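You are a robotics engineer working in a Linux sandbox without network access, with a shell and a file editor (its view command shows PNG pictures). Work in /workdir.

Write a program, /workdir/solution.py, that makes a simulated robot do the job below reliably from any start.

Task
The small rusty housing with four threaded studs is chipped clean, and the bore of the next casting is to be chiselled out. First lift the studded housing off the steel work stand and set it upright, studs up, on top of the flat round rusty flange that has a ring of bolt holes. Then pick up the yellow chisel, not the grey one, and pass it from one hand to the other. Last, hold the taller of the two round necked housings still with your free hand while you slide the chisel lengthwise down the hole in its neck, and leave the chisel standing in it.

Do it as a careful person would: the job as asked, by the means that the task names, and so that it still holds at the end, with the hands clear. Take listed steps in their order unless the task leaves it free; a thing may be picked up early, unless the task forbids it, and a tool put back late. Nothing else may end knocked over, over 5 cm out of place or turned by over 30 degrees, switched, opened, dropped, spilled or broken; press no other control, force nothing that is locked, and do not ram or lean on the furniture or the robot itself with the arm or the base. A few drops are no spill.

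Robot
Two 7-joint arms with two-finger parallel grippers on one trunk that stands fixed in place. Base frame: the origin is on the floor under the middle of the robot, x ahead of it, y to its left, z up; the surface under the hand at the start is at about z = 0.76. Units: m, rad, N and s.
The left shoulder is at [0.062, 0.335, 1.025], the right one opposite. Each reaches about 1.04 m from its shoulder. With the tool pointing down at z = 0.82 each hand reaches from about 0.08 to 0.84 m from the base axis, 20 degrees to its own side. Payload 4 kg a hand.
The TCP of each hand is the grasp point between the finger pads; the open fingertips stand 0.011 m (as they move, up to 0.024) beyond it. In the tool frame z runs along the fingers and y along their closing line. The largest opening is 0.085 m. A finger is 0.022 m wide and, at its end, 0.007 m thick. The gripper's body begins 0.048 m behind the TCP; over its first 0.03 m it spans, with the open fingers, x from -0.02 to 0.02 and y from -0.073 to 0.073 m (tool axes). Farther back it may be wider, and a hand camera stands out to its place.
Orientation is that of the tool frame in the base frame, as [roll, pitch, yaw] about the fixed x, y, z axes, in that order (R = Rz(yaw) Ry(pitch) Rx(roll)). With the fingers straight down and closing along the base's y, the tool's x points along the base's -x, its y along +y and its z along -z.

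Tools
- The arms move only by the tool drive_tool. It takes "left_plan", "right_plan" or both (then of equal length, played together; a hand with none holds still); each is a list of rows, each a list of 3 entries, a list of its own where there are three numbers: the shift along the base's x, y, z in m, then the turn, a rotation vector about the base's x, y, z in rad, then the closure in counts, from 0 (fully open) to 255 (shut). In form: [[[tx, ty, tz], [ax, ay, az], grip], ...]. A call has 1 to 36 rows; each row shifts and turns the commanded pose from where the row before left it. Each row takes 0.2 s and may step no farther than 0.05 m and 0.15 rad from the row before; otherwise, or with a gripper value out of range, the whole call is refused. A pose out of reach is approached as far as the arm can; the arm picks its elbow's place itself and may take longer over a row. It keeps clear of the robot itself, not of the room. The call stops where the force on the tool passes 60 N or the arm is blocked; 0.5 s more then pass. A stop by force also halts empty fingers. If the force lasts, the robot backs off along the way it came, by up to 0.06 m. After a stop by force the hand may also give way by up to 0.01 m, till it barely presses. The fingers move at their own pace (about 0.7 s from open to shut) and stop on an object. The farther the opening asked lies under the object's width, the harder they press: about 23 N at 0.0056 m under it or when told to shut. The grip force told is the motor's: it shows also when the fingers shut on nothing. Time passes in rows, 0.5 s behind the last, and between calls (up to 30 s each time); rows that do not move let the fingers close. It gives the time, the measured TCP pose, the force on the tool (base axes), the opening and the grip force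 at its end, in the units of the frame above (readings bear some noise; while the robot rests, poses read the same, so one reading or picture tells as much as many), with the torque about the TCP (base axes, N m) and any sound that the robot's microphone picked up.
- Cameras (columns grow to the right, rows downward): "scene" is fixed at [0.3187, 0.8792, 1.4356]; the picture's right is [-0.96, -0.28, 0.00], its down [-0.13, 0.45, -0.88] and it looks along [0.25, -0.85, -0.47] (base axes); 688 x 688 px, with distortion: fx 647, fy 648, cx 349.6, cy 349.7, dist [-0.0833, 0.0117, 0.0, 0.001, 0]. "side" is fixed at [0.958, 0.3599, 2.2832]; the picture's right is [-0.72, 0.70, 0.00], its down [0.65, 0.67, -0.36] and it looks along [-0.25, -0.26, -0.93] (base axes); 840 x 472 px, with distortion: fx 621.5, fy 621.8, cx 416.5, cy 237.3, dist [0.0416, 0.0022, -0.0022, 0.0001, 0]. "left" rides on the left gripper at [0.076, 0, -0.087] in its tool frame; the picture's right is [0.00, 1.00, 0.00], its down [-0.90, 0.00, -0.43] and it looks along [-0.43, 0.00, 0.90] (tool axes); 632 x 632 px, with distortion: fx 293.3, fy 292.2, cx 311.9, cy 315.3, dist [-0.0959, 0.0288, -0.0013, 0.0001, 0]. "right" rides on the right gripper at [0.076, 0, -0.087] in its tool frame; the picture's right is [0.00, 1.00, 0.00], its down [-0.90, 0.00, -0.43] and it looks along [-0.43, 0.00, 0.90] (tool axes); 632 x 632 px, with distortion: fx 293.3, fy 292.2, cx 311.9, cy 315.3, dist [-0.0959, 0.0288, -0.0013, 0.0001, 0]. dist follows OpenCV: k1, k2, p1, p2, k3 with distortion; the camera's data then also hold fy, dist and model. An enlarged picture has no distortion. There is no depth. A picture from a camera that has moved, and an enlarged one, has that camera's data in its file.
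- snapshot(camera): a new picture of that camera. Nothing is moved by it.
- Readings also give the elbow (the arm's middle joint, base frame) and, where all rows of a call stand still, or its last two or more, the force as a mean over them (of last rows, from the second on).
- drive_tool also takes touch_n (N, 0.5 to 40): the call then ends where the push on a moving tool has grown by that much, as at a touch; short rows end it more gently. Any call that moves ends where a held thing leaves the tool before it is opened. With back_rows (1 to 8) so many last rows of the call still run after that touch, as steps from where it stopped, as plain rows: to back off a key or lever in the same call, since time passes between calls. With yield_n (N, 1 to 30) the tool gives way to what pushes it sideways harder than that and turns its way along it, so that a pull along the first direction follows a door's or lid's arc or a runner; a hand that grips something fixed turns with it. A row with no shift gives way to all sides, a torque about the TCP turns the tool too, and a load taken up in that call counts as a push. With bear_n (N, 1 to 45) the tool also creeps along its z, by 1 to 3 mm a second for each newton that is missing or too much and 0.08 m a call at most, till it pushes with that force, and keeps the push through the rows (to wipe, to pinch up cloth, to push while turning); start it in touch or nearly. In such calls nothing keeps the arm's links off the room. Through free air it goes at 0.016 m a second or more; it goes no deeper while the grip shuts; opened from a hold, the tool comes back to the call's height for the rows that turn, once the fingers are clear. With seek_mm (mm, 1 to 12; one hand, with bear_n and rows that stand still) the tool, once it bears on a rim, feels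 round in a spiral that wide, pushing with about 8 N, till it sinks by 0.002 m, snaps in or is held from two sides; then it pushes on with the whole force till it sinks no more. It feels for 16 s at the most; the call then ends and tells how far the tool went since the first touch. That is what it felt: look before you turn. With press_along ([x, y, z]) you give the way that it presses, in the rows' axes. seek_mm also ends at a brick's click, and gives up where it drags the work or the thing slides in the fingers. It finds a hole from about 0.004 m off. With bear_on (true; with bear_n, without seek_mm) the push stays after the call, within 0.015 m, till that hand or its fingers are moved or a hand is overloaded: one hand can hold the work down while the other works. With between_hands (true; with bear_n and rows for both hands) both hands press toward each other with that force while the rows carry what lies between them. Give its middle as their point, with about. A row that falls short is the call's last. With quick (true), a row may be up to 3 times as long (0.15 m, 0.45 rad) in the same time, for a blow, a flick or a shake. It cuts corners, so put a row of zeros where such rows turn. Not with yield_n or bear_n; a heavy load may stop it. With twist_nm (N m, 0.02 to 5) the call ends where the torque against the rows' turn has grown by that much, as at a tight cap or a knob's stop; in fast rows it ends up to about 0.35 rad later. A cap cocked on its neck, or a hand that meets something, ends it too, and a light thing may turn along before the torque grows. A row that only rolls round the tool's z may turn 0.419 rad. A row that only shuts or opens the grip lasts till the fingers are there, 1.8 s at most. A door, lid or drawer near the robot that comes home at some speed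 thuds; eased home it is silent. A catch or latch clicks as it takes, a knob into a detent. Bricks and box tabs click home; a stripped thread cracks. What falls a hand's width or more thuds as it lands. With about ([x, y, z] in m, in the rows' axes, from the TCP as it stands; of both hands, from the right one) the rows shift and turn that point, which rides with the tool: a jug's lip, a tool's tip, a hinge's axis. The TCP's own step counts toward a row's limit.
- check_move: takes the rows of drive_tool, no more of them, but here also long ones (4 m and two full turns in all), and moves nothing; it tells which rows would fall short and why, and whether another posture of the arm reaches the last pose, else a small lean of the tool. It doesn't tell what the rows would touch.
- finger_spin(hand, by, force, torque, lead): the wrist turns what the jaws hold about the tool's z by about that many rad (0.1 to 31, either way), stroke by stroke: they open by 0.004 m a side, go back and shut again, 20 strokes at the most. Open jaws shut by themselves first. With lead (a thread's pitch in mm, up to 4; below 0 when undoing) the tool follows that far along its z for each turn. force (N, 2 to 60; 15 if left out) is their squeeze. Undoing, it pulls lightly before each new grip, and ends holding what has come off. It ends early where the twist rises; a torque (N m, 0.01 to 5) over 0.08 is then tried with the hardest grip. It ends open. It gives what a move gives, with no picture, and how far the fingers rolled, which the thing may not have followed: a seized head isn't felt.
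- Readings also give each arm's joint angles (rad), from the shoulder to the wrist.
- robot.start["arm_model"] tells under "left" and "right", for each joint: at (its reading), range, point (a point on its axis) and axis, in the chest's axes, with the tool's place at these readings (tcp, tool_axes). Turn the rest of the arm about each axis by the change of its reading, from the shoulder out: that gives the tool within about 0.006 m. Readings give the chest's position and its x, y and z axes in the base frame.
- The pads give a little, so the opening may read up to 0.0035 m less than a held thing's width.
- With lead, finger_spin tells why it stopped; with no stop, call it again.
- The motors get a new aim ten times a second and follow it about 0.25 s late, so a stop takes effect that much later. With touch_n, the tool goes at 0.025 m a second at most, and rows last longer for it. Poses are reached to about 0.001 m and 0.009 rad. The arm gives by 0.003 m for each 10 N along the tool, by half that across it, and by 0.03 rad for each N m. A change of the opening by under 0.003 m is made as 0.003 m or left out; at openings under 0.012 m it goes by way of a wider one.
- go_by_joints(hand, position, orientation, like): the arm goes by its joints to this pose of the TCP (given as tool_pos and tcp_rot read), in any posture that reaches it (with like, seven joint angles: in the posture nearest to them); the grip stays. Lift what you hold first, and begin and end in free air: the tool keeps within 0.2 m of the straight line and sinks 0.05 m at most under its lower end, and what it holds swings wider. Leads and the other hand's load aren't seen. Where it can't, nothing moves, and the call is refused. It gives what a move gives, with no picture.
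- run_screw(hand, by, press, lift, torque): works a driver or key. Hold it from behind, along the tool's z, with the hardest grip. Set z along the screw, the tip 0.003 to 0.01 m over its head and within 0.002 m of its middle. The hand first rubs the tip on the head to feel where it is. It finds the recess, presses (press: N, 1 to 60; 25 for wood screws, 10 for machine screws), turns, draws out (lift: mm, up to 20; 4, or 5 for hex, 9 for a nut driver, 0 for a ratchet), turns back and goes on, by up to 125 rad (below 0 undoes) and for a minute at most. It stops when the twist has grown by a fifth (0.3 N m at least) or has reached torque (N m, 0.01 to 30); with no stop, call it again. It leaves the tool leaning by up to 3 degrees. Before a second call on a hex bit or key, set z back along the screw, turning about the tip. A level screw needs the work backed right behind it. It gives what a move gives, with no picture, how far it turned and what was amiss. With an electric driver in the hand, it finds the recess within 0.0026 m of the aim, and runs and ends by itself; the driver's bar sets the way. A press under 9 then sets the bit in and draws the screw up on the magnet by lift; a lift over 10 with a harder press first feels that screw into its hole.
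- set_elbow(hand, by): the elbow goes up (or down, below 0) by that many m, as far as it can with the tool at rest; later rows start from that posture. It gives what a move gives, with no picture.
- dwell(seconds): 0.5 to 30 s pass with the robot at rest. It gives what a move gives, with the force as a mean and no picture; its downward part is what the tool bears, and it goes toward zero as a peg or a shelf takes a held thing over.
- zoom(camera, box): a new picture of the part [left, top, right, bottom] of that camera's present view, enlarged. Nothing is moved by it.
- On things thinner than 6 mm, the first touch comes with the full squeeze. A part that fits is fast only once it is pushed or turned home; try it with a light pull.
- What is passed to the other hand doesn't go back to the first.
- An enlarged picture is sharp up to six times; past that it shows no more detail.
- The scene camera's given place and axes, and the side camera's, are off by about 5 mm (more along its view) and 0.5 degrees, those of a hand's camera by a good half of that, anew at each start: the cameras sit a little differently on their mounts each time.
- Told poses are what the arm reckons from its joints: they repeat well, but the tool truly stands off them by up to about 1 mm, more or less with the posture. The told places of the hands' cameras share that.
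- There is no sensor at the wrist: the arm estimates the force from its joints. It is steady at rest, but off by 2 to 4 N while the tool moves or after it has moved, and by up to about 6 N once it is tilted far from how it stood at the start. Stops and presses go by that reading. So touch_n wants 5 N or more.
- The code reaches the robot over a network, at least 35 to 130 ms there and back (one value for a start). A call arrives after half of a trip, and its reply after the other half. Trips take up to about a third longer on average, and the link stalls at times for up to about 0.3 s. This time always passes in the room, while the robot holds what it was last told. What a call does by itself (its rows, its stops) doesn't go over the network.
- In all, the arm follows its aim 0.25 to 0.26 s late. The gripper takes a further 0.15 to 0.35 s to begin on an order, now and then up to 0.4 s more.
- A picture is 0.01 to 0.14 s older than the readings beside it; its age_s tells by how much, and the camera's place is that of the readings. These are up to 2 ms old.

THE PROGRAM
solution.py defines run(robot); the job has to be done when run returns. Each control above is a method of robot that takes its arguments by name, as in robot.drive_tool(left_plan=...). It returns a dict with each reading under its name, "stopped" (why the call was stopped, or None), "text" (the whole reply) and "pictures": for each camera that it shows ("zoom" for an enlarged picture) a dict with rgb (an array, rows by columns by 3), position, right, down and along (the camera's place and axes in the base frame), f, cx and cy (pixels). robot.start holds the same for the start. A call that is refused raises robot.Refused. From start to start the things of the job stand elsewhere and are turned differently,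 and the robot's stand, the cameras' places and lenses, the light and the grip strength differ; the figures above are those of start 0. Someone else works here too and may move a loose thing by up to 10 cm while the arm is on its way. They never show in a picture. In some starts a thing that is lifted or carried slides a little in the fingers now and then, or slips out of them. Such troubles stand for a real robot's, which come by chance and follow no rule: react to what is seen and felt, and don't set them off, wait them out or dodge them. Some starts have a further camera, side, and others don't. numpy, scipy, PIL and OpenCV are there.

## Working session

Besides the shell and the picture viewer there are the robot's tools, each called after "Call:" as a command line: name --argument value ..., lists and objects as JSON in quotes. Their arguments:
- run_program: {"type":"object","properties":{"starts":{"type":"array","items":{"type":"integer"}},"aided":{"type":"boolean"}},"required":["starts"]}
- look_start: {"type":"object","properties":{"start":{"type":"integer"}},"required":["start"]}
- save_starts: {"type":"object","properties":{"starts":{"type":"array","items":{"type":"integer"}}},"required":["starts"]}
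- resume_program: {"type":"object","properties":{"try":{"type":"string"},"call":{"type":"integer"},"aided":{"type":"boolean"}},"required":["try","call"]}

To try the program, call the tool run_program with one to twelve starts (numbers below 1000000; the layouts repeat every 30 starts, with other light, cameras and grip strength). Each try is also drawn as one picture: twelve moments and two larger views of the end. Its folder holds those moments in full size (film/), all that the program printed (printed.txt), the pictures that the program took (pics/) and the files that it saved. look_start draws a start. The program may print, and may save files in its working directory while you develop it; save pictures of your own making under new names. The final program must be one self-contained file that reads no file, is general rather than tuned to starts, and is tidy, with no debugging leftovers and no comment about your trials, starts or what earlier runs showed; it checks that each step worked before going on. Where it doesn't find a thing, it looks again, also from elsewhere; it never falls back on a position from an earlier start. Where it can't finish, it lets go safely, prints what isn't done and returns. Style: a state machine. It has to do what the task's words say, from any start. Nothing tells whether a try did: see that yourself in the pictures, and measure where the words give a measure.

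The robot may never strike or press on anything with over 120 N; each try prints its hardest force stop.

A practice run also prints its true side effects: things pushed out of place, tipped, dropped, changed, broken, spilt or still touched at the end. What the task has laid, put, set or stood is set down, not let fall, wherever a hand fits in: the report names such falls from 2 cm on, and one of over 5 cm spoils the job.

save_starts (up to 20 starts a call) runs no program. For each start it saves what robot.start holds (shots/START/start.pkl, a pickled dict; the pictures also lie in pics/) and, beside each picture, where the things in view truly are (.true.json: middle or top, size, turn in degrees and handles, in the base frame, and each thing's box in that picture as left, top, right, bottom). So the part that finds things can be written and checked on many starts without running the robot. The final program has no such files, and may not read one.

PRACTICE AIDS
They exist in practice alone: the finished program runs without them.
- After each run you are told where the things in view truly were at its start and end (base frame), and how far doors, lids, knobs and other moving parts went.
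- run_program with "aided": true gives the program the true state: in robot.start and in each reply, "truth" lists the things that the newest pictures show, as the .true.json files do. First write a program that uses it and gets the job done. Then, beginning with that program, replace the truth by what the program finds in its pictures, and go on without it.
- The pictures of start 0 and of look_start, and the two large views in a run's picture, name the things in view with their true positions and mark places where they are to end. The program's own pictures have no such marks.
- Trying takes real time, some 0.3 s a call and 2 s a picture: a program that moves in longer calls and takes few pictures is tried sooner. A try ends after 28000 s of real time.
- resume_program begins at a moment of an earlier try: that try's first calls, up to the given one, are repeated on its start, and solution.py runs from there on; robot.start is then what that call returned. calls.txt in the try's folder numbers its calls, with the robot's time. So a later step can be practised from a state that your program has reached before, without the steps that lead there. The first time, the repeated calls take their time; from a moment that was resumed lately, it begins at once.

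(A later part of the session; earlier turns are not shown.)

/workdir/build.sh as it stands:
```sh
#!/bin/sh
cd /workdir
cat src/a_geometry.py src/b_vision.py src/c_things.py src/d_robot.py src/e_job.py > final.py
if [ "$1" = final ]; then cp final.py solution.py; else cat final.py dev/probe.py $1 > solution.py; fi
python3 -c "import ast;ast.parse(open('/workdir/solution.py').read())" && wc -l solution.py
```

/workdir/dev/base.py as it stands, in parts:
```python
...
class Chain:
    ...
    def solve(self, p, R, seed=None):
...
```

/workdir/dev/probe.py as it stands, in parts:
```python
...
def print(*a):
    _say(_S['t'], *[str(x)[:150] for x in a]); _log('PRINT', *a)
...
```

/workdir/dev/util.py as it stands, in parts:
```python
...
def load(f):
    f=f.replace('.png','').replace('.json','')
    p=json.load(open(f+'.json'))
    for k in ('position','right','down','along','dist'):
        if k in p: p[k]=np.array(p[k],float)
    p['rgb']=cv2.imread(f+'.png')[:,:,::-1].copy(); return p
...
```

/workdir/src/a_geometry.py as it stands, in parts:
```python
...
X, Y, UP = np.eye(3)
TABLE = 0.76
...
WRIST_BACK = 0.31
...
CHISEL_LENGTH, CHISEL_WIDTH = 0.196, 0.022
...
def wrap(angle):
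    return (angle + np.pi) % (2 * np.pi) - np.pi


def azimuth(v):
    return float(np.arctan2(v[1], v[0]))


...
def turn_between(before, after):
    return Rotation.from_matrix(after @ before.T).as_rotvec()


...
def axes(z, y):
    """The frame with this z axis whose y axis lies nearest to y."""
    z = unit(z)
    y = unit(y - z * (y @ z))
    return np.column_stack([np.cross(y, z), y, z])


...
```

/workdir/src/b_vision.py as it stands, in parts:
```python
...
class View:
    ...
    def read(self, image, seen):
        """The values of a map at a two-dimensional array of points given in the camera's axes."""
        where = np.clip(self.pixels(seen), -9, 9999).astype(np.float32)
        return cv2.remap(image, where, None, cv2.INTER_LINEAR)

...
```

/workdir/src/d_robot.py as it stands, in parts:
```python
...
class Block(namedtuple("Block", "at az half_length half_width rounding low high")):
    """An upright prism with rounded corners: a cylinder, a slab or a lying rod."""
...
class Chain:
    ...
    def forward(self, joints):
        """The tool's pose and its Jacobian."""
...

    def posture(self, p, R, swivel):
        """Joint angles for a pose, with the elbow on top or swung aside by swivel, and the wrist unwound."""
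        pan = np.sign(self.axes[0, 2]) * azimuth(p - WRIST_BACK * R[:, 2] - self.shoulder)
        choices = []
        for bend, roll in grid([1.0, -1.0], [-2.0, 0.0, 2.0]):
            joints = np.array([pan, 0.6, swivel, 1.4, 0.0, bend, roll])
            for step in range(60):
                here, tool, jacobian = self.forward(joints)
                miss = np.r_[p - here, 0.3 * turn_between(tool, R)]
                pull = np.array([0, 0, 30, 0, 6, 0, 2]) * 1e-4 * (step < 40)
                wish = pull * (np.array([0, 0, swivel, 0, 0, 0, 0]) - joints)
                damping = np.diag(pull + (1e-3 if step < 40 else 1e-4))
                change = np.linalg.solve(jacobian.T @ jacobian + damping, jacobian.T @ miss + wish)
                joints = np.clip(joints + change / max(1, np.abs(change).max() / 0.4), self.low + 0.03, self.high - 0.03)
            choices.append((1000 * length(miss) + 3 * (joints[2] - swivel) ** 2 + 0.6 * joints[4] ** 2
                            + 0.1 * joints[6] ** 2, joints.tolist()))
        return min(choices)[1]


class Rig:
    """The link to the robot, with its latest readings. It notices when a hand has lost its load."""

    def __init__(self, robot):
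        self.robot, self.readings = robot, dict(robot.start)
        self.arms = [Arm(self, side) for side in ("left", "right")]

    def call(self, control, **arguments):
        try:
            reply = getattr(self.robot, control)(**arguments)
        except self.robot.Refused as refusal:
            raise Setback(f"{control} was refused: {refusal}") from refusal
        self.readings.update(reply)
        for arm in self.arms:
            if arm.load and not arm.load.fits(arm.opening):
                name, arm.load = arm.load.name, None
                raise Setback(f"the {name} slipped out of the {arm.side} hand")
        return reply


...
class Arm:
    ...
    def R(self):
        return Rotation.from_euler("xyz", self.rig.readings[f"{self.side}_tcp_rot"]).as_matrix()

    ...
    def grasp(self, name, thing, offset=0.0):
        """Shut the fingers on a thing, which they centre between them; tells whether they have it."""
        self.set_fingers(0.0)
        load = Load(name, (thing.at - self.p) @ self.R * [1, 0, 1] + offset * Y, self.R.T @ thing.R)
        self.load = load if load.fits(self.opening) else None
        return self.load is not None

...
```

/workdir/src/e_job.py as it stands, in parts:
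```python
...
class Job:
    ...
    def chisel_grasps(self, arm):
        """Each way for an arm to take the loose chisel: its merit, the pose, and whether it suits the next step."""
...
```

```bash
cd /workdir && cat src/e_job.py
```

```text
# ---------------------------------------------------------------- the job

CRUISE = TABLE + 0.34           # an empty hand passes over everything at this height
CARRY = TABLE + 0.16            # a level chisel passes over the castings at this height
MEETING = np.array([0.55, 0.06, TABLE + 0.19])      # where both hands work with ease
OFFER_AZ = {"right": rad(45), "left": rad(-45)}
LOOKOUTS = {"left": [((0.62, 0.20, 1.33), (0.76, 0.20, 0.80)), ((0.46, 0.42, 1.30), (0.66, 0.36, 0.76))],
            "right": [((0.68, -0.16, 1.33), (0.78, -0.12, 0.80)), ((0.44, -0.32, 1.30), (0.54, -0.30, 0.76))]}
OTHER_ANGLES = [np.array(shift) for shift in ((0, 0, 0), (-0.07, 0.04, 0.03), (0.03, -0.05, -0.03))]
PINCH_OPENING, CHISEL_OPENING = 0.026, 0.044
PINCH_DEPTH = 0.0045            # the pinch is centred this far under the housing's upper face
LIFTING_SWIVEL = 1.3            # the elbow swung aside spares the shoulder at long reach
MOST_VISITS = 6


class Job:
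    """A state machine: each state is a method that does one step, checks it and names the next state."""

    def __init__(self, robot):
        self.rig = Rig(robot)
        self.left, self.right = self.rig.arms
        self.visits = Counter()
        self.undone = ["set the studded housing on the flange", "pass the yellow chisel from hand to hand",
                       "stand the chisel in the tall housing's bore"]
        self.housing = self.flange = self.stand = self.chisel = self.mouth = None
        self.mouths = []
        self.owner = self.right         # the hand that is to have the chisel; the left one after the pass
        self.picker = self.right

    def run(self):
        state = "survey"
        while state != "done":
            self.visits[state] += 1
            if self.visits[state] > MOST_VISITS:
                print(f"Giving up: {state} does not succeed.")
                return self.give_up()
            try:
                state = getattr(self, state)()
            except Setback as setback:
                print(f"{state}: {setback}")
                state = "recover"
        print("The job is done.")

    def tick_off(self, word):
        self.undone = [step for step in self.undone if word not in step.split()]

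    def other_angle(self, state):
        return OTHER_ANGLES[(self.visits[state] - 1) % len(OTHER_ANGLES)]

    # ------------------------------------------------------------ the room

    def blocks(self):
        """What is known to stand on the table, apart from the chisel."""
        blocks = [cylinder(mouth.at, CASTING_RADIUS, TABLE + 0.045) for mouth in self.mouths]
        blocks += [cylinder(mouth.at, NECK_RADIUS + 0.002, mouth.at[2]) for mouth in self.mouths]
        blocks += [cylinder(self.flange.at, FLANGE_RADIUS, self.flange.at[2]),
                   cylinder(self.flange.at, RING_RADIUS + 0.005, self.flange.at[2] + HOUSING_HEIGHT + 0.022)]
        top = self.stand.at[2]
        blocks.append(Block(self.stand.at, azimuth(self.stand.R[:, 0]), STAND_HALF, STAND_HALF, 0.0, top - 0.03, top + 0.05))
        legs = self.stand.at + grid([-1, 1], [-1, 1], [0]) * (STAND_HALF - 0.012) @ self.stand.R.T
        return blocks + [cylinder(leg, 0.018, top) for leg in legs]

    def free_spot(self):
        """The place near the meeting point that has room all round."""
        places = MEETING + lattice([-0.04, -0.2, 0], [0.08, 0.1, 0], 0.02)
        room = np.min([block.distance(places - drop * UP) for block in self.blocks() for drop in (0, 0.17)], axis=0)
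        return places[np.argmax(np.minimum(room, 0.18) - 0.2 * np.linalg.norm(places - MEETING, axis=1))]

    def park(self, arm):
        """Take an empty hand up and over to its own side."""
        eye, target = map(np.array, LOOKOUTS[arm.side][-1])
        p, R = view_pose(eye, target, arm.bearing(target))
        if length(arm.p - p) > 0.1:
            arm.rise(CRUISE)
            arm.jump(p, R)

    def survey(self):
        views = [arm.look_from(eye + self.other_angle("survey"), np.array(target))
                 for arm in self.rig.arms for eye, target in LOOKOUTS[arm.side]]
        self.mouths = find_mouths(views, WORK_LOW + 0.04 * UP, WORK_HIGH + 0.17 * UP)[:2]
        self.flange = find_flange(views, WORK_LOW, WORK_HIGH, 1.1, [mouth.at for mouth in self.mouths])
        self.housing = find_housing(views, WORK_LOW + (STAND_HEIGHT + 0.03) * UP, WORK_HIGH + 0.37 * UP, 8)
        self.stand = self.housing and find_stand(views, self.housing.at)
        self.chisel = find_loose_chisel(views)
        if len(self.mouths) < 2 or not (self.flange and self.housing and self.stand):
            return "survey"
        self.mouth = max(self.mouths, key=lambda mouth: mouth.at[2])
        return "grip_housing"

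    # ------------------------------------------------------------ the studded housing

    def pinch_pose(self, housing):
        """Across the upper ring, through the window that faces the arm, swung a little towards the arm."""
        up, outward = housing.R[:, 2], heading(self.right.bearing(housing.at))
        window = max((sign * housing.R[:, k] for sign in (-1, 1) for k in (0, 1)), key=lambda way: way @ outward)
        swing = np.clip(np.arctan2(np.cross(window, outward) @ up, window @ outward), -rad(15), rad(15))
        p = housing.at - PINCH_DEPTH * up - 0.042 * turn(up * swing * 0.5) @ window
        return p, axes(turn(up * swing) @ window, up)

    def grip_housing(self):
        arm, rough = self.right, self.housing
        az = arm.bearing(rough.at)
        arm.set_fingers(FULL_OPENING)
        views = [arm.look_from(rough.at - 0.14 * heading(az + side) + 0.24 * UP + 0.4 * self.other_angle("grip_housing"),
                               rough.at, 0.11) for side in (rad(35), rad(-35))]
        self.housing = find_housing(views, rough.at - 0.03, rough.at + 0.03, 2)
        if not self.housing:
            return "survey"
        p, R = self.pinch_pose(self.housing)
        arm.jump(p - 0.13 * R[:, 2] + 0.04 * R[:, 1], R, LIFTING_SWIVEL)
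        arm.set_fingers(PINCH_OPENING)
        arm.move(p - 0.055 * R[:, 2], R, step=0.02)
        now = refine(HOUSING, [arm.look()], self.housing.at, self.housing.R, freedom((X, Y, UP), 0.004), (0.002, 0.001))
        in_place = now.score > 0.9 and length(now.at - self.housing.at) < 0.012
        if in_place and arm.feel(p, R, touch=10) < 0.006 and arm.grasp("housing", self.housing, PINCH_DEPTH):
            return "lift_housing"
        arm.set_fingers(PINCH_OPENING)
        arm.move(p - 0.12 * R[:, 2], R, step=0.02)
        arm.rise(rough.at[2] + 0.12)
        return "grip_housing"

    def lift_housing(self):
        arm = self.right
        arm.move(arm.p - 0.035 * arm.R[:, 2] + 0.03 * arm.R[:, 1], step=0.008)
        arm.move(arm.p - 0.06 * heading(arm.bearing(arm.p)) + 0.015 * UP, step=0.02)
        arm.move(at_height(self.free_spot() - 0.1 * Y + 0.03 * X, arm.p[2]), aim(rad(-10), rad(20), -np.pi / 2), 0.03, 0.08)
        return "set_housing"

    def setting_pose(self, az):
        """The hand's pose with the housing upright in the middle of the flange."""
        R = aim(az, 0.0, -np.pi / 2)
        return self.flange.at + HOUSING_HEIGHT * UP - R @ self.right.load.at, R

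    def setting_direction(self):
        """The way to the flange on which the lower knuckle keeps clear of the chisel."""
        if not self.chisel:
            return rad(-30)
        rod = [Block(self.chisel.at, azimuth(self.chisel.R[:, 2]), CHISEL_LENGTH / 2, 0.0, 0.014, TABLE, TABLE + 0.06)]

        def merit(az):
            knuckle = at_height(self.flange.at, TABLE + 0.02) - np.outer(np.linspace(0.08, 0.18, 6), heading(az))
            return min(rod[0].distance(knuckle).min(), 0.04) - 0.01 * abs(az - rad(-30))
        return max(rad(np.arange(-70, 16, 5)), key=merit)

    def set_housing(self):
        arm, az = self.right, self.setting_direction()
        p, R = self.setting_pose(az)
        for back, up in ((0.09, 0.16), (0.12, 0.2)):
            arm.move(p - back * heading(az) + up * UP - 0.03 * R[:, 0], aim(az, rad(20), -np.pi / 2), 0.03, 0.08)
            seen = find_flange([arm.look()], self.flange.at - 0.12, self.flange.at + 0.12, 0.7)
            if seen:
                self.flange = seen if length(seen.at - self.flange.at) > 0.008 else self.flange
                break
        p, R = self.setting_pose(az)
        arm.move(p + 0.05 * UP, R, 0.025, 0.07)
        arm.move(p + 0.015 * UP, R, 0.01)
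        for _ in range(3):
            arm.feel(p - 0.012 * UP, R, step=0.002, touch=7)
            if arm.p[2] - p[2] < 0.005:
                break
        if abs(arm.p[2] - p[2]) > 0.009:
            arm.move(p + 0.05 * UP, R, 0.01)
            return "set_housing"
        arm.set_fingers(PINCH_OPENING)
        arm.back_off(0.045)
        arm.move(arm.p - 0.02 * heading(az) + 0.16 * UP, aim(az, rad(30), -np.pi / 2))
        return "check_housing"

    def housing_near_flange(self):
        arm, top = self.right, self.flange.at + HOUSING_HEIGHT * UP
        arm.set_fingers(FULL_OPENING)
        arm.rise(CRUISE)
        az = arm.bearing(top)
        views = [arm.look_from(top - 0.16 * heading(az + side) + 0.36 * UP + self.other_angle("check_housing"), top, 0.17)
                 for side in (rad(20), rad(-40))]
        self.housing = find_housing(views, top - [0.1, 0.1, 0.035], top + [0.1, 0.1, 0.015], 3)

    def check_housing(self):
        self.housing_near_flange()
        if not self.housing:
            return "check_housing"
        off = self.housing.at - self.flange.at - HOUSING_HEIGHT * UP
        if length(off[:2]) > 0.015 or abs(off[2]) > 0.012 or angle_between(self.housing.R[:, 2], UP) > rad(6):
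            return "grip_housing"
        self.tick_off("flange")
        return "find_chisel"

    # ------------------------------------------------------------ picking up the chisel

    def find_chisel(self):
        """Look from above where the chisel was last known, then over the whole table."""
        arm, near = self.owner, at_height(self.chisel.at if self.chisel else MEETING, TABLE)
        shift, az = self.other_angle("find_chisel"), arm.bearing(near)
        self.park(self.left if arm is self.right else self.right)
        arm.rise(CRUISE)
        arm.set_fingers(FULL_OPENING)
        views = [arm.look_from(near - 0.14 * heading(az + side) + 0.48 * UP + shift, near) for side in (rad(45), rad(-45))]
        self.chisel = find_loose_chisel(views)
        if self.chisel:
            return "grip_chisel" if length((self.chisel.at - near)[:2]) < 0.2 else "find_chisel"
        self.park(arm)
        views += [each.look_from(eye + shift, np.array(target)) for each in self.rig.arms for eye, target in LOOKOUTS[each.side]]
        self.chisel = find_loose_chisel(views)
        return "find_chisel"

    def chisel_grasps(self, arm):
        """Each way for an arm to take the loose chisel: its merit, the pose, and whether it suits the next step."""
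        axis, blocks = self.chisel.R[:, 2], self.blocks()
        square = axes(-UP + axis * axis[2], np.cross(axis, -UP) * -1)
        best_along, best_lean = (0.0, 0.0) if arm is self.right else (-0.045, 15.0)
        pads = grid([-0.011, 0.011], [-CHISEL_OPENING / 2 - 0.007, CHISEL_OPENING / 2 + 0.007], [fingertip(0.02)])
        for along, lean, roll, flip in grid(np.arange(-0.06, 0.04, 0.015), np.arange(-45, 46, 15), [-12, 0, 12], [0, 1]):
            R = turn(axis * rad(roll)) @ square @ turn(-Y * rad(lean)) @ turn(UP * np.pi * flip)
            p = self.chisel.at + along * axis - 0.008 * R[:, 2]
            p = p + R[:, 2] * max(0, TABLE + 0.002 - (p + pads @ R.T)[:, 2].min()) / R[2, 2]
            if not (arm.reaches(p, R) and arm.reaches(p - 0.06 * R[:, 2], R)):
                continue
            gap = hand_clearance(blocks, p, R, CHISEL_OPENING, 0.1)
            gap = min(gap, (p + gripper_balls(0)[:3, :3] @ R.T)[:, 2].min() - TABLE - 0.03)
            suits = arm is self.owner and not flip and abs(along - best_along) < 0.02 and abs(lean - best_lean) < 20
            merit = (100 * min(gap, 0.008) + 10 * min(gap, 0.03) + 0.5 * suits - 0.01 * abs(roll)
                     - 2 * abs(along - best_along * suits) - 0.003 * abs(lean - best_lean * suits))
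            yield merit, p, R, suits

    def grip_chisel(self):
        for arm in (self.owner, self.left if self.owner is self.right else self.right):
            grasp = max(self.chisel_grasps(arm), key=lambda grasp: grasp[0], default=None)
            if grasp:
                break
        else:
            return "find_chisel"
        _, p, R, suits = grasp
        self.picker = arm
        self.park(self.left if arm is self.right else self.right)
        arm.rise(CRUISE)
        arm.jump(arm.within_reach(at_height(p - 0.1 * R[:, 2], CRUISE), R), R)
        arm.set_fingers(CHISEL_OPENING)
        arm.move(arm.within_reach(p - 0.09 * R[:, 2], R), R)
        planned = self.chisel
        self.chisel = refind_chisel([arm.look()], planned)
        if not self.chisel:
            self.chisel = planned
            return "find_chisel"
        swing = turn(UP * wrap(azimuth(self.chisel.R[:, 2]) - azimuth(planned.R[:, 2])))
        if length(self.chisel.at - planned.at) > 0.015 or angle_between(swing @ X, X) > rad(8):
            return "grip_chisel"
        p, R = self.chisel.at + swing @ (p - planned.at), swing @ R
        arm.move(p - 0.04 * R[:, 2], R, step=0.02)
        short = arm.feel(p, R, touch=10)
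        now = refind_chisel([arm.look()], self.chisel)
        if now and short < 0.006 and self.lies_between_pads(now, arm) and arm.grasp("chisel", now):
            arm.move(arm.within_reach(p - 0.08 * R[:, 2], R), step=0.015)
            arm.rise(CARRY + max(0, p[2] - TABLE - 0.03))
            return "raise_chisel" if suits else "move_chisel_clear"
        arm.set_fingers(CHISEL_OPENING)
        arm.move(arm.within_reach(p - 0.1 * R[:, 2], R), step=0.02)
        return "find_chisel"

    def lies_between_pads(self, now, arm):
        along = abs((now.at - self.chisel.at) @ self.chisel.R[:, 2])
        point = now.at + now.R[:, 2] * ((arm.p - now.at) @ now.R[:, 2])
        return (along < 0.012 and abs((point - arm.p) @ arm.R[:, 1]) < 0.008
                and angle_between(now.R[:, 2], self.chisel.R[:, 2]) < rad(10))

    def lay_chisel_down(self, arm):
        """Lay the held chisel flat on the free spot."""
        spot = self.free_spot()
        arm.move(at_height(spot, max(arm.p[2], spot[2])))
        arm.jump(arm.p, aim(OFFER_AZ[arm.side], np.pi / 2))
        axis = arm.R @ arm.load.R[:, 2]
        R = turn_onto(axis, axis * [1, 1, 0]) @ arm.R
        p = at_height(spot, TABLE + CHISEL_WIDTH / 2) - R @ arm.load.at
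        arm.move(p + 0.04 * UP, R, step=0.02)
        arm.feel(p - 0.005 * UP, R, step=0.003)
        self.chisel = Found(at_height(spot, TABLE + CHISEL_WIDTH / 2), R @ arm.load.R, 0.0)
        arm.set_fingers(CHISEL_OPENING)
        arm.back_off(0.06)

    def move_chisel_clear(self):
        self.lay_chisel_down(self.picker)
        return "find_chisel"

    # ------------------------------------------------------------ from hand to hand

    @staticmethod
    def hanging_pose(arm, tip, az):
        """The pose in which the held chisel hangs plumb, with its edge at tip."""
        axis = arm.load.R[:, 2]
        R = aim(az, np.arctan2(axis[2], -axis[0]))
        return tip - R @ (arm.load.at + axis * CHISEL_LENGTH / 2), R

    def sight_load(self, arm, views):
        """Measure how the chisel sits in a hand; tells whether it could be seen."""
        R = arm.R
        at, frame = arm.p + R @ arm.load.at, R @ arm.load.R
        frame = turn_onto(frame[:, 2], frame[:, 2] - R[:, 1] * (frame[:, 2] @ R[:, 1])) @ frame
        self.chisel = best_of([fit_chisel(views, at, turn(R[:, 1] * lean) @ frame, (R[:, 0], R[:, 2]), (R[:, 1],), 0.05, False)
                               for lean in (-0.3, 0.0, 0.3)], -np.inf)
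        if self.chisel.score < 0.5:
            return False
        arm.load = Load("chisel", (self.chisel.at - arm.p) @ R, R.T @ self.chisel.R)
        return True

    def raise_chisel(self):
        """Bring the chisel over the free spot and stand it up there, edge down."""
        arm, spot = self.owner, self.free_spot()
        az = OFFER_AZ[arm.side]
        p, R = self.hanging_pose(arm, at_height(spot, TABLE + 0.09), az)
        turning_place = at_height(spot - 0.04 * heading(az), max(arm.p[2], CARRY))
        arm.move(turning_place, step=0.03)
        arm.jump(turning_place, aim(az, np.pi / 2))
        arm.move(p, R, spin=0.09)
        return "pass_chisel" if arm is self.right else "hold_casting"

    def pass_chisel(self):
        giver, taker = self.right, self.left
        az = OFFER_AZ["left"]
        middle = giver.p + giver.R @ giver.load.at
        taker.set_fingers(FULL_OPENING)
        taker.jump(middle - 0.11 * heading(az) + 0.11 * UP + 0.3 * self.other_angle("pass_chisel"), aim(az, rad(25)))
        if not self.sight_load(giver, [taker.look(), giver.look()]):
            return "pass_chisel"
        axis = self.chisel.R[:, 2]
        hold = self.chisel.at - 0.07 * axis
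        if (giver.p - hold) @ axis < 0.04:
            self.park(taker)
            return "move_chisel_clear"
        R = turn_onto(-UP, axis) @ aim(az, rad(30))
        taker.set_fingers(0.05)
        taker.move(hold - 0.05 * R[:, 2], R, step=0.025)
        if taker.feel(hold - 0.005 * R[:, 2], R, touch=10) > 0.008 or not taker.grasp("chisel", self.chisel):
            taker.set_fingers(0.05)
            taker.back_off(0.08)
            return "pass_chisel"
        self.owner = self.picker = taker
        giver.set_fingers(0.05)
        giver.move(giver.p - 0.07 * heading(OFFER_AZ["right"]) + 0.01 * UP, aim(OFFER_AZ["right"], rad(6)), step=0.025)
        giver.set_fingers(FULL_OPENING)
        self.sight_load(taker, [giver.look()])
        self.tick_off("pass")
        return "hold_casting"

    # ------------------------------------------------------------ into the bore

    def refind_mouth(self, view, spread):
        near = self.mouth.at
        mouths = find_mouths([view], near - spread * (X + Y), near + spread * (X + Y))
        if mouths:
            self.mouths = [mouths[0] if mouth is self.mouth else mouth for mouth in self.mouths]
            self.mouth = mouths[0]
        return bool(mouths)

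    def neck_pose(self):
        az = self.right.bearing(self.mouth.at)
        return self.mouth.at - 0.021 * UP - 0.004 * heading(az), aim(az, rad(14)), az

    def hold_casting(self):
        carrier, holder = self.left, self.right
        p, R, az = self.neck_pose()
        wait, hang = self.hanging_pose(carrier, self.mouth.at + 0.09 * heading(az + np.pi / 2) + 0.04 * UP, az - np.pi / 2)
        carrier.move(at_height(carrier.p, wait[2]), hang, step=0.03)
        carrier.move(wait, hang, step=0.03)
        holder.set_fingers(FULL_OPENING)
        lookout = p - 0.10 * heading(az) + 0.13 * UP + 0.4 * self.other_angle("hold_casting")
        if angle_between(holder.R[:, 2], R[:, 2]) > rad(30):
            holder.jump(at_height(p - 0.28 * heading(az), CRUISE), R)
        holder.move(lookout, R)
        view = holder.look()
        if not self.refind_mouth(view, 0.11) or length(self.neck_pose()[0] - p) > 0.02:
            return "hold_casting"
        self.sight_load(carrier, [view])
        p, R, az = self.neck_pose()
        holder.move(p - 0.052 * heading(az) + 0.05 * UP, R, step=0.02)
        holder.move(p - 0.046 * heading(az), R, step=0.02)
        if self.refind_mouth(holder.look(), 0.02):
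            p = self.neck_pose()[0]
            if holder.feel(p, R, touch=12) < 0.008:
                holder.set_fingers(0.0)
                if abs(holder.opening - 2 * NECK_RADIUS) < 0.006:
                    return "insert_chisel"
        self.release_casting()
        return "hold_casting"

    def release_casting(self):
        arm = self.right
        back = -heading(azimuth(arm.R[:, 2]))
        arm.set_fingers(FULL_OPENING)
        arm.move(arm.p + 0.05 * back, step=0.02)
        arm.move(arm.p + 0.065 * back + 0.13 * UP, step=0.03)

    def insert_chisel(self):
        carrier, holder = self.left, self.right
        az = azimuth(holder.R[:, 2]) - np.pi / 2
        self.refind_mouth(holder.look(), 0.012)
        carrier.move(*self.hanging_pose(carrier, self.mouth.at + 0.03 * UP, az), step=0.02)
        axis = carrier.R @ carrier.load.R[:, 2]
        blade = refine(CHISEL, [holder.look()], carrier.p + carrier.R @ carrier.load.at, carrier.R @ carrier.load.R,
                       freedom((holder.R[:, 1],), 0.006), (0.003, 0.0015, 0.001))
        if blade.score > 0.1:
            carrier.load = carrier.load._replace(at=(blade.at - carrier.p) @ carrier.R)
        over, R = self.hanging_pose(carrier, self.mouth.at + 0.015 * UP, az)
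        carrier.move(over, R, step=0.01)
        floor = self.hanging_pose(carrier, at_height(self.mouth.at, TABLE), az)[0]
        for _ in range(3):
            if carrier.feel(floor + 0.015 * UP, R, touch=7) < 0.003:
                break
        if carrier.p[2] - floor[2] > 0.035:
            carrier.move(over + 0.02 * UP, R, step=0.01)
            return "insert_chisel"
        carrier.feel(floor - 0.012 * UP, R, step=0.002, touch=7)
        return "let_go"

    def let_go(self):
        self.left.set_fingers(0.05)
        self.left.back_off(0.12)
        self.release_casting()
        return "check_chisel"

    def chisel_stands_in_bore(self):
        places = self.mouth.at + lattice([-0.024, -0.024, 0.02], [0.024, 0.024, 0.06], 0.008)
        return len(coloured([arm.look() for arm in self.rig.arms], places, YELLOW, 0.003, 0.6, 2)) >= 8

    def check_chisel(self):
        self.left.set_fingers(FULL_OPENING)
        if not self.chisel_stands_in_bore():
            return "find_chisel"
        self.tick_off("bore")
        return "done"

    # ------------------------------------------------------------ when a step has gone wrong

    def recover(self):
        """Free the hands that hold nothing, and go on from the step that is due."""
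        for arm in self.rig.arms:
            if not arm.load:
                self.withdraw(arm)
        if self.right.load and self.right.load.name == "housing":
            return "set_housing"
        if any("flange" in step for step in self.undone):
            return "survey"
        if self.owner.load:
            return "pass_chisel" if self.owner is self.right else "hold_casting"
        if self.picker.load:
            return "move_chisel_clear"
        self.chisel = Found(self.picker.p, np.eye(3), 0.0)
        return "find_chisel"

    def withdraw(self, arm):
        if arm.p[2] < CRUISE - 0.01:
            arm.set_fingers(min(arm.opening + 0.025, FULL_OPENING))
            arm.move(arm.within_reach(arm.p - 0.05 * arm.R[:, 2], arm.R), step=0.02)
            arm.rise(CRUISE)

    def give_up(self):
        for arm in self.rig.arms:
            try:
                if arm.load:
                    spot = self.free_spot()
                    arm.move(at_height(spot, max(arm.p[2], spot[2])), step=0.02)
                    arm.feel(at_height(spot, TABLE), step=0.004)
                self.withdraw(arm)
            except Setback as setback:
                print(setback)
        for step in self.undone:
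            print(f"Not done: {step}.")


def run(robot):
    Job(robot).run()
```

```bash
cd /workdir && cat dev/probe.py dev/vt.py; cat /tmp/t.py /tmp/tq.py; ls runs
```

```text
# ======== development instrumentation
import pickle as _pickle, time as _time
_say = print
def _log(*a):
    with open('log.txt', 'a') as f: _say(*a, file=f)
def print(*a):
    _say(_S['t'], *[str(x)[:150] for x in a]); _log('PRINT', *a)
_S = dict(t=0.0, truth={}, state='', n=0, job=None)
np.set_printoptions(precision=3, suppress=True, linewidth=200)
def _true(key):
    L = [t for n, t in _S['truth'].items() if key in n and 'centre' in t]
    return f"{L[0]['centre']} y{L[0]['yaw']} t{L[0]['tilt']}" if L else ''
_call = Rig.call
def _logged_call(self, control, **kw):
    reply = None; _S['n'] += 1
    class Spy:
        Refused = self.robot.Refused
        def __getattr__(s, name):
            def f(**k):
                nonlocal reply
                reply = getattr(real, name)(**k); return reply
            return f
    real, self.robot = self.robot, Spy()
    try: return _call(self, control, **kw)
    finally:
        self.robot = real
        if reply is not None:
            L = self.readings; _S['t'] = L['time_s']
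            for t in reply.get('truth') or []: _S['truth'][t['name']] = t
            h = kw.get('hand') or kw.get('camera') or ('left' if 'left_plan' in kw else 'right')
            if control in ('snapshot', 'zoom'):
                pic = dict(next(iter(reply['pictures'].values()))); pic['rgb'] = cv2.imencode('.png', pic['rgb'])[1]
                arm = [a for a in self.arms if a.side == h][0]; pic['position'] = pic['position'] + arm.R @ arm.camera_error
                with open('shots.pkl', 'ab') as f:
                    _pickle.dump(dict(tag=_S['state'], cam=h, pic=pic, fixed=True, call=_S['n'], truth=dict(_S['truth']), read={k: v for k, v in L.items() if k not in ('pictures', 'text', 'truth', 'arm_model')}), f)
                _log(f"#{_S['n']} {L['time_s']:.1f} {control} {h}")
            else:
                extra = 'OUT-OF-REACH' if 'out of reach' in reply['text'] else ''
                extra += ' HEARD ' + reply['text'].split('heard')[1][:20] if 'heard' in reply['text'] else ''
                rows = kw.get(h + '_plan'); what = control[:5] + (f"[{len(rows)}]" if rows else '') + (' touch' if 'touch_n' in kw else '')
                _log(f"#{_S['n']} {L['time_s']:.1f} {what} {h} {np.round(L[h + '_tool_pos'], 3).tolist()} F{L[h + '_force']} w{L[h + '_gripper_width']} q{np.round(L[h + '_joint angles'], 1).tolist()} e{np.round(L[h + '_elbow'], 2).tolist()} {extra} {(reply['stopped'] or '')[:75]}")
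                if 'OUT' in extra: _say(L['time_s'], 'OUT OF REACH', _S['state'])
Rig.call = _logged_call
def _show(f):
    if f is None: return 'None'
    if isinstance(f, list): return ' ; '.join(_show(x) for x in f)
    if isinstance(f, Found): return f"{f.at} z{f.R[:, 2].round(2)} s{f.score:.2f}"
    return str(f)
def _wrap(name, key):
    g = globals()[name]
    def w(*a, **k):
        t = _time.process_time(); r = g(*a, **k); _log(f"   {name} -> {_show(r)} | true {_true(key)} ({_time.process_time() - t:.1f}s)"); return r
    globals()[name] = w
for _n, _k in dict(find_housing='studded', find_stand='stand', find_flange='flange', find_mouths='tall bearing', find_loose_chisel='yellow', refind_chisel='yellow', mount_error='none').items(): _wrap(_n, _k)
def _wrap_method(name):
    g = getattr(Job, name)
    def w(self, *a):
        if not a and name in _STATES: _S['state'] = name; _log('==', name); _S['path'].append(name)
        r = g(self, *a)
        if name not in _STATES: _log(f"   {name} -> {r} {_show(self.chisel)} load {[a.load and (a.load.at, a.load.R[:, 2]) for a in self.rig.arms]} | true {_true('yellow')}")
        return r
    setattr(Job, name, w)
_S['path'] = []
_STATES = 'survey grip_housing lift_housing set_housing check_housing find_chisel grip_chisel move_chisel_clear raise_chisel pass_chisel hold_casting insert_chisel let_go check_chisel recover give_up'.split()
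for _n in _STATES + ['sight_load', 'chisel_stands_in_bore']: _wrap_method(_n)
_run = run
def run(robot):
    try: _run(robot)
    finally:
        rep = {k: v for k, v in Counter(_S['path']).items() if v > 1}
        if rep: _say('repeats', rep)
import sys; sys.path.insert(0,'/workdir/dev')
from util import shots, sheet, os, glob, pickle, json
import time
exec(open('/workdir/src/a_geometry.py').read()+open('/workdir/src/b_vision.py').read()+(open('/workdir/src/c_things.py').read() if os.path.exists('/workdir/src/c_things.py') else ''))
def pose_of(s,h):
    r=s['read']; return np.array(r[h+'_tool_pos']),Rotation.from_euler('xyz',r[h+'_tcp_rot']).as_matrix(),r[h+'_gripper_width']
_M={}
def mount(run,h):
    i=int(run.split('start')[1])
    if (i,h) not in _M:
        st=pickle.load(open(f'/workdir/shots/{i}/start.pkl','rb'))
        _M[i,h]=mount_error(st['pictures'][h],np.array(st[h+'_tool_pos']),Rotation.from_euler('xyz',st[h+'_tcp_rot']).as_matrix())
    return _M[i,h]
def mk(s):
    pic=dict(s['pic'])
    if s['cam'] in ('left','right') and 'fixed' not in s: pic['position']=pic['position']+pose_of(s,s['cam'])[1]@mount(s['run'],s['cam'])
    return View(pic,[x for h in ('left','right') for x in gripper_hulls(*pose_of(s,h))])
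def pick(S,tag,cam=None,k=0):
    L=[s for s in S if s['tag']==tag and (cam is None or s['cam']==cam)]; return L[k] if L else None
def true(s,key): return [t for n,t in s['truth'].items() if key in n and 'centre' in t][0]
COL=[(0,255,0),(255,0,255),(255,0,0),(0,255,255),(0,0,255)]
def draw(view,model,at,R,im=None,only=None):
    im=view.rgb.copy() if im is None else im
    F=(view.axes@R).T; seen=model.place@F+view.axes@(at-view.eye); side=np.cross(model.along@F,seen)
    shown=((model.facing@F)*seen).sum(-1)<=0
    seen=seen+side*(model.offset/np.linalg.norm(side,axis=1))[:,None]
    for uv,w,ok in zip(view.pixels(seen),model.weight,shown):
        c=int(np.abs(w).argmax())
        if ok and (only is None or c in only) and np.abs(uv).max()<5000: cv2.circle(im,tuple(int(round(x*16)) for x in uv),24,COL[c] if w[c]>0 or c==0 else (255,255,255),-1,cv2.LINE_AA,4)
    return im
def crop(view,im,P,r):
    seen=view.axes@(P-view.eye); u,v=view.pixels(seen); h=view.f*r/seen[2]
    return cv2.warpAffine(im,np.array([[250/h,0,250-u*250/h],[0,250/h,250-v*250/h]]),(500,500))
RUNS=sorted(r for r in os.listdir('/workdir/runs') if os.path.exists(f'/workdir/runs/{r}/shots.pkl'))
import sys,pickle; sys.path.insert(0,'/workdir')
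from final import *
np.set_printoptions(precision=2,suppress=True,linewidth=200)
st=pickle.load(open('/workdir/shots/0/start.pkl','rb'))
class Rb: start=st
j=Job(Rb())
n = unit([0.4116, 0.1083, 0.9049]); ex = unit([0.9102, 0.0009, -0.4141]); R0=np.column_stack([ex,np.cross(n,ex),n])
for H in ([.873,.053],[.923,.053],[.873,.103]):
    p,R=j.pinch_pose(Found(np.r_[H,1.022]+0.0166*n,R0,1)); print(p,R[:,2],np.array(j.right.chain.posture(p-.13*R[:,2]+.04*R[:,1],R,1.3)))
for a in j.rig.arms:
    for e,t in LOOKOUTS[a.side]:
        p,R=view_pose(np.array(e),np.array(t),a.bearing(np.array(t))); print(a.side,p,a.stretch(p,R),np.array(a.chain.posture(p,R,0)))
j.mouths=[Found(np.array([.744,.363,.878]),np.eye(3),1),Found(np.array([.605,.411,.828]),np.eye(3),1)]
j.flange=Found(np.array([.693,-.411,.79]),np.eye(3),1); j.stand=Found(np.array([.87,.092,.955]),turn(UP*rad(15)),1)
print(j.free_spot())
for C,yaw in (([.5,-.1],30),([.68,.0],170),([.66,.3],100)):
  for arm in j.rig.arms:
    j.owner=arm; j.chisel=Found(np.r_[C,.771],turn_onto(UP,heading(rad(yaw))),1)
    import time; t=time.time(); g=max(j.chisel_grasps(arm),key=lambda g:g[0],default=None); print(arm.side,C,yaw,g and (round(g[0],2),g[1].round(3).tolist(),'axis in tool',j.chisel.R[:,2]@g[2],g[3]),round(time.time()-t,1))
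import sys,pickle,json,glob; sys.path.insert(0,'/workdir/dev')
import base; from base import *
print=base.say
st=pickle.load(open('shots/0/start.pkl','rb'))
ch=Chain(st,'right')
print(ch.points.round(3)); print(ch.low,ch.high)
def torque(q,load=0.9,ch=ch):
    tcp,R,P,A=ch.forward(np.array(q,float))
    S=P[1]+A[1]*((P[0]-P[1])@A[1]); W=tcp-0.3095*R[:,2]; E=S+0.4208*unit(A[2]*np.sign(A[2]@(P[3]-P[1])))
    u=unit(E-S); f=unit(W-E); z=R[:,2]
    ms=[(1.1636,S+u*.0996,1),(1.1636,S+u*.328,2),(.93,E+f*.0755,3),(.678,E+f*.272,4),(.678,W+z*.045,5),(.5,W+z*.136,6),(1.05,W+z*.225,6),(load,W+z*.349,6)]
    return np.array([sum(m*9.81*np.cross(x-P[j],[0,0,-1])@A[j] for m,x,k in ms if k>=j) for j in range(7)])
if __name__=='__main__':
    for lab,q in [('ok13',[0.62,0.77,0.05,1.08,1.17,0.56,0.27]),('ok2',[0.59,0.82,0.03,0.98,1.1,0.57,0.36]),('bad11',[0.7,0.89,0.08,0.93,1.07,0.64,0.34]),('bad1',[0.66,0.92,0.04,0.81,1.02,0.67,0.45]),('bad15',[0.72,1.07,0.03,0.57,0.9,0.82,0.58]),('bad18',[0.61,1.11,0.0,0.49,0.84,0.78,0.7]),('bad9',[0.54,1.0,-0.03,0.72,0.91,0.66,0.64]),('place',[0.84,1.47,0.71,2.06,2.16,1.08,-2.2])]:
        print(lab,torque(q).round(1),torque(q,0)[1].round(1))
    from collections import Counter
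    c=Counter()
    for i in range(40):
        t=json.load(open(glob.glob(f'shots/{i}/pics/*scene.true.json')[0]))
        for o in (t if isinstance(t,list) else t.get('things',[])):
            if 'studded' in o['name'] and 'centre' in o: c[tuple(np.round(o['centre'],2))]+=1
    print(c)
003_start2
004_start0
005_start0
006_start1
006_start15
006_start18
006_start2
006_start20
006_start3
006_start7
006_start9
007_start10
007_start11
007_start12
007_start13
007_start14
007_start16
007_start4
007_start5
007_start6
007_start8
```

```bash
cd /workdir && python3 - <<'E'
import re
s=open('src/e_job.py').read()
s=s.replace("np.cross(axis, -UP) * -1)","np.cross(UP, axis))")
s=s.replace("""        axis = carrier.R @ carrier.load.R[:, 2]
        blade =""","""        blade =""")
s=s.replace("""        rod = [Block(self.chisel.at, azimuth(self.chisel.R[:, 2]), CHISEL_LENGTH / 2, 0.0, 0.014, TABLE, TABLE + 0.06)]
""","""        lying = Block(self.chisel.at, azimuth(self.chisel.R[:, 2]), CHISEL_LENGTH / 2, 0.0, 0.014, TABLE, TABLE + 0.06)
""").replace("rod[0].distance","lying.distance")
open('src/e_job.py','w').write(s)
E
./build.sh; python3 /tmp/t.py; python3 - <<'E'
import pickle
st=pickle.load(open('/workdir/shots/0/start.pkl','rb'))
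import numpy as np
print(np.round(st['arm_model']['right']['range'],2).tolist())
E
```

```text
1213 solution.py
[0.84 0.05 1.05] [ 0.87  0.26 -0.43] [ 1.27  0.84  1.38  1.48  1.55 -0.53 -0.71]
[0.89 0.05 1.05] [ 0.87  0.26 -0.43] [ 1.14  0.96  1.46  1.31  1.51 -0.66 -0.82]
[0.84 0.1  1.05] [ 0.87  0.26 -0.43] [ 1.07  0.65  0.76  1.36 -0.36  0.18  1.47]
left [0.62 0.21 1.21] 0.5678747917143034 [ 0.28  0.14  0.01  1.39  0.12  0.91 -0.12]
left [0.47 0.41 1.19] 0.43205332099980615 [-0.35 -0.24  0.1   1.92 -0.52  0.82  0.63]
right [ 0.67 -0.16  1.21] 0.6268937008521448 [ 0.25  0.33 -0.01  1.11 -0.04  1.06  0.04]
right [ 0.43 -0.32  1.18] 0.4518461717437197 [-0.01 -0.3   0.02  1.85 -0.08  0.98  0.11]
[0.55 0.06 0.95]
left [0.5, -0.1] 30 (np.float64(1.6), [0.457, -0.125, 0.788], 'axis in tool', array([-0.97,  0.  ,  0.26]), np.True_) 0.1
right [0.5, -0.1] 30 (np.float64(1.6), [0.5, -0.1, 0.786], 'axis in tool', array([-1.,  0.,  0.]), np.True_) 0.1
left [0.68, 0.0] 170 (np.float64(1.06), [0.676, 0.001, 0.788], 'axis in tool', array([ 0.97,  0.  , -0.26]), False) 0.0
right [0.68, 0.0] 170 (np.float64(1.4), [0.661, 0.003, 0.788], 'axis in tool', array([-0.97, -0.  , -0.26]), np.True_) 0.0
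left [0.66, 0.3] 100 (np.float64(1.24), [0.661, 0.27, 0.791], 'axis in tool', array([-1.,  0.,  0.]), np.True_) 0.1
right [0.66, 0.3] 100 (np.float64(-1.94), [0.654, 0.308, 0.792], 'axis in tool', array([0.71, 0.  , 0.71]), False) 0.0
[[-3.05, 3.05], [-2.2, 2.2], [-3.05, 3.05], [0.03, 2.53], [-3.05, 3.05], [-2.04, 2.04], [-3.05, 3.05]]
```

```bash
cd /workdir && python3 - <<'E'
s=open('src/d_robot.py').read()
a=s.index("    def posture(self"); b=s.index("class Rig:")
s=s[:a]+'''    def posture(self, p, R, swivel):
        """Joint angles for a pose, with the elbow on top or swung aside by swivel, and the wrist unwound."""
        pan = np.sign(self.axes[0, 2]) * azimuth(p - WRIST_BACK * R[:, 2] - self.shoulder)
        joints = np.array([pan, 0.6, swivel, 1.4, 0.0, 1.0, 0.0])
        for _ in range(80):
            here, tool, jacobian = self.forward(joints)
            jacobian[:, 2] = 0
            miss = np.r_[p - here, 0.3 * turn_between(tool, R)]
            change = np.linalg.solve(jacobian.T @ jacobian + 3e-4 * np.eye(7), jacobian.T @ miss)
            joints += change / max(1, np.abs(change).max() / 0.3)
            joints[3] = np.clip(joints[3], 0.2, self.high[3])
        flipped = joints * [1, 1, 1, 1, 1, -1, 1] + np.pi * np.array([0, 0, 0, 0, 1, 0, 1])
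        best = min(wrap(joints), wrap(flipped), key=lambda q: 6 * q[4] ** 2 + q[6] ** 2)
        return np.clip(best, self.low, self.high).tolist()


'''+s[b:]
open('src/d_robot.py','w').write(s)
E
./build.sh; python3 /tmp/t.py
```

```text
1210 solution.py
[0.84 0.05 1.05] [ 0.87  0.26 -0.43] [ 1.25  0.79  1.3   1.48  1.61 -0.46 -0.71]
[0.89 0.05 1.05] [ 0.87  0.26 -0.43] [ 1.12  0.88  1.3   1.31  1.62 -0.54 -0.81]
[0.84 0.1  1.05] [ 0.87  0.26 -0.43] [ 1.28  0.85  1.3   1.37 -1.36  0.45  2.17]
left [0.62 0.21 1.21] 0.5678747917143034 [ 0.27  0.14  0.    1.39  0.12  0.91 -0.12]
left [0.47 0.41 1.19] 0.43205332099980615 [-0.49 -0.24  0.    1.92 -0.57  0.84  0.69]
right [ 0.67 -0.16  1.21] 0.6268937008521448 [ 0.25  0.33  0.    1.11 -0.04  1.06  0.04]
right [ 0.43 -0.32  1.18] 0.4518461717437197 [-0.04 -0.3   0.    1.85 -0.1   0.98  0.13]
[0.55 0.06 0.95]
left [0.5, -0.1] 30 (np.float64(1.6), [0.457, -0.125, 0.788], 'axis in tool', array([-0.97,  0.  ,  0.26]), np.True_) 0.1
right [0.5, -0.1] 30 (np.float64(1.6), [0.5, -0.1, 0.786], 'axis in tool', array([-1.,  0.,  0.]), np.True_) 0.1
left [0.68, 0.0] 170 (np.float64(1.06), [0.676, 0.001, 0.788], 'axis in tool', array([ 0.97,  0.  , -0.26]), False) 0.0
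right [0.68, 0.0] 170 (np.float64(1.4), [0.661, 0.003, 0.788], 'axis in tool', array([-0.97, -0.  , -0.26]), np.True_) 0.0
left [0.66, 0.3] 100 (np.float64(1.24), [0.661, 0.27, 0.791], 'axis in tool', array([-1.,  0.,  0.]), np.True_) 0.1
right [0.66, 0.3] 100 (np.float64(-1.94), [0.654, 0.308, 0.792], 'axis in tool', array([0.71, 0.  , 0.71]), False) 0.0
```

```bash
cd /workdir && python3 - <<'E'
s=open('src/e_job.py').read()
a=s.index("        for arm in (self.owner, self.left if self.owner is self.right else self.right):"); b=s.index("        self.picker = arm\n")
s=s[:a]+'''        for arm in (self.owner, self.other(self.owner)):
            grasps = list(self.chisel_grasps(arm))
            if grasps:
                break
        else:
            return "find_chisel"
        _, p, R, suits = max(grasps, key=lambda grasp: grasp[0])
'''+s[b:]
s=s.replace("self.left if arm is self.right else self.right","self.other(arm)")
s=s.replace('''    def other_angle(self, state):''','''    def other(self, arm):
        return self.left if arm is self.right else self.right

    def other_angle(self, state):''')
s=s.replace("            yield merit, p, R, suits","            if gap > 0:\n                yield merit, p, R, suits")
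open('src/e_job.py','w').write(s)
E
./build.sh
```

```text
1214 solution.py
```

Call:
run_program --starts '[0]' --aided true

```text
start 0: the program ran to its end; ended at 364 s after 105 calls; force stops 0; side effects: none; picture: runs/008_start0/film.png
truly, at the start (base frame, m): studded suction housing middle [0.873, 0.053, 1.022], turned -87.0 degrees; adapter flange middle [0.693, -0.411, 0.775], turned -82.0 degrees; yellow cold chisel middle [0.443, -0.293, 0.771], turned -104.0 degrees; tall bearing housing middle [0.744, 0.363, 0.819], turned -65.0 degrees; tall housing bush top [0.744, 0.363, 0.76], turned -90.0 degrees
truly, at the end (base frame, m): studded suction housing middle [0.691, -0.408, 0.827], turned -135.0 degrees; adapter flange middle [0.693, -0.411, 0.775], turned -82.0 degrees; yellow cold chisel middle [0.443, -0.293, 0.771], turned -104.0 degrees; tall bearing housing middle [0.744, 0.363, 0.819], turned -65.0 degrees; tall housing bush top [0.744, 0.363, 0.76], turned -90.0 degrees; swarf crumb middle [0.618, -0.491, 0.762], turned 110.0 degrees; swarf crumb middle [0.615, -0.509, 0.762], turned 10.0 degrees; rusty wire offcut middle [0.611, -0.535, 0.761], turned -112.0 degrees; swarf crumb middle [0.605, -0.56, 0.762], turned 60.0 degrees; rusty wire offcut middle [0.651, -0.497, 0.761], turned 168.0 degrees; lattice gate middle [0.478, -0.647, 1.183], turned to 2.7 degrees (shut 32.0, open -35.0); steel wire offcut middle [0.646, -0.523, 0.761], turned -167.0 degrees; rusty wire offcut middle [0.628, -0.564, 0.761], turned -134.0 degrees; rusty wire offcut middle [0.658, -0.529, 0.761], turned -146.0 degrees; brass slug middle [0.653, -0.301, 0.761], turned -90.0 degrees; swarf crumb middle [0.675, -0.498,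 0.762], turned -40.0 degrees
truly, parts that move: lattice gate turns from 32 (shut) to -35 (open) degrees: 0 at the start, 0 to 2.7 on the way, 2.7 at the end; slatted gate leaf turns from 0 (shut) to 170 (open) degrees: 0 at the start, 0 to 0 on the way, 0 at the end
153.1 grip_chisel: go_by_joints was refused: it found no way there; nothing moved
180.1 grip_chisel: go_by_joints was refused: it found no way there; nothing moved
198.8 find_chisel: go_by_joints was refused: it found no way there; nothing moved
203.9 find_chisel: go_by_joints was refused: it found no way there; nothing moved
359.9 Giving up: grip_chisel does not succeed.
364.2 the right arm stopped in row 4 (right hand): the arm was blocked; the commanded pose is now the measured one
364.2 Not done: pass the yellow chisel from hand to hand.
364.2 Not done: stand the chisel in the tall housing's bore.
repeats {'survey': 2, 'find_chisel': 6, 'grip_chisel': 6, 'recover': 4}
```

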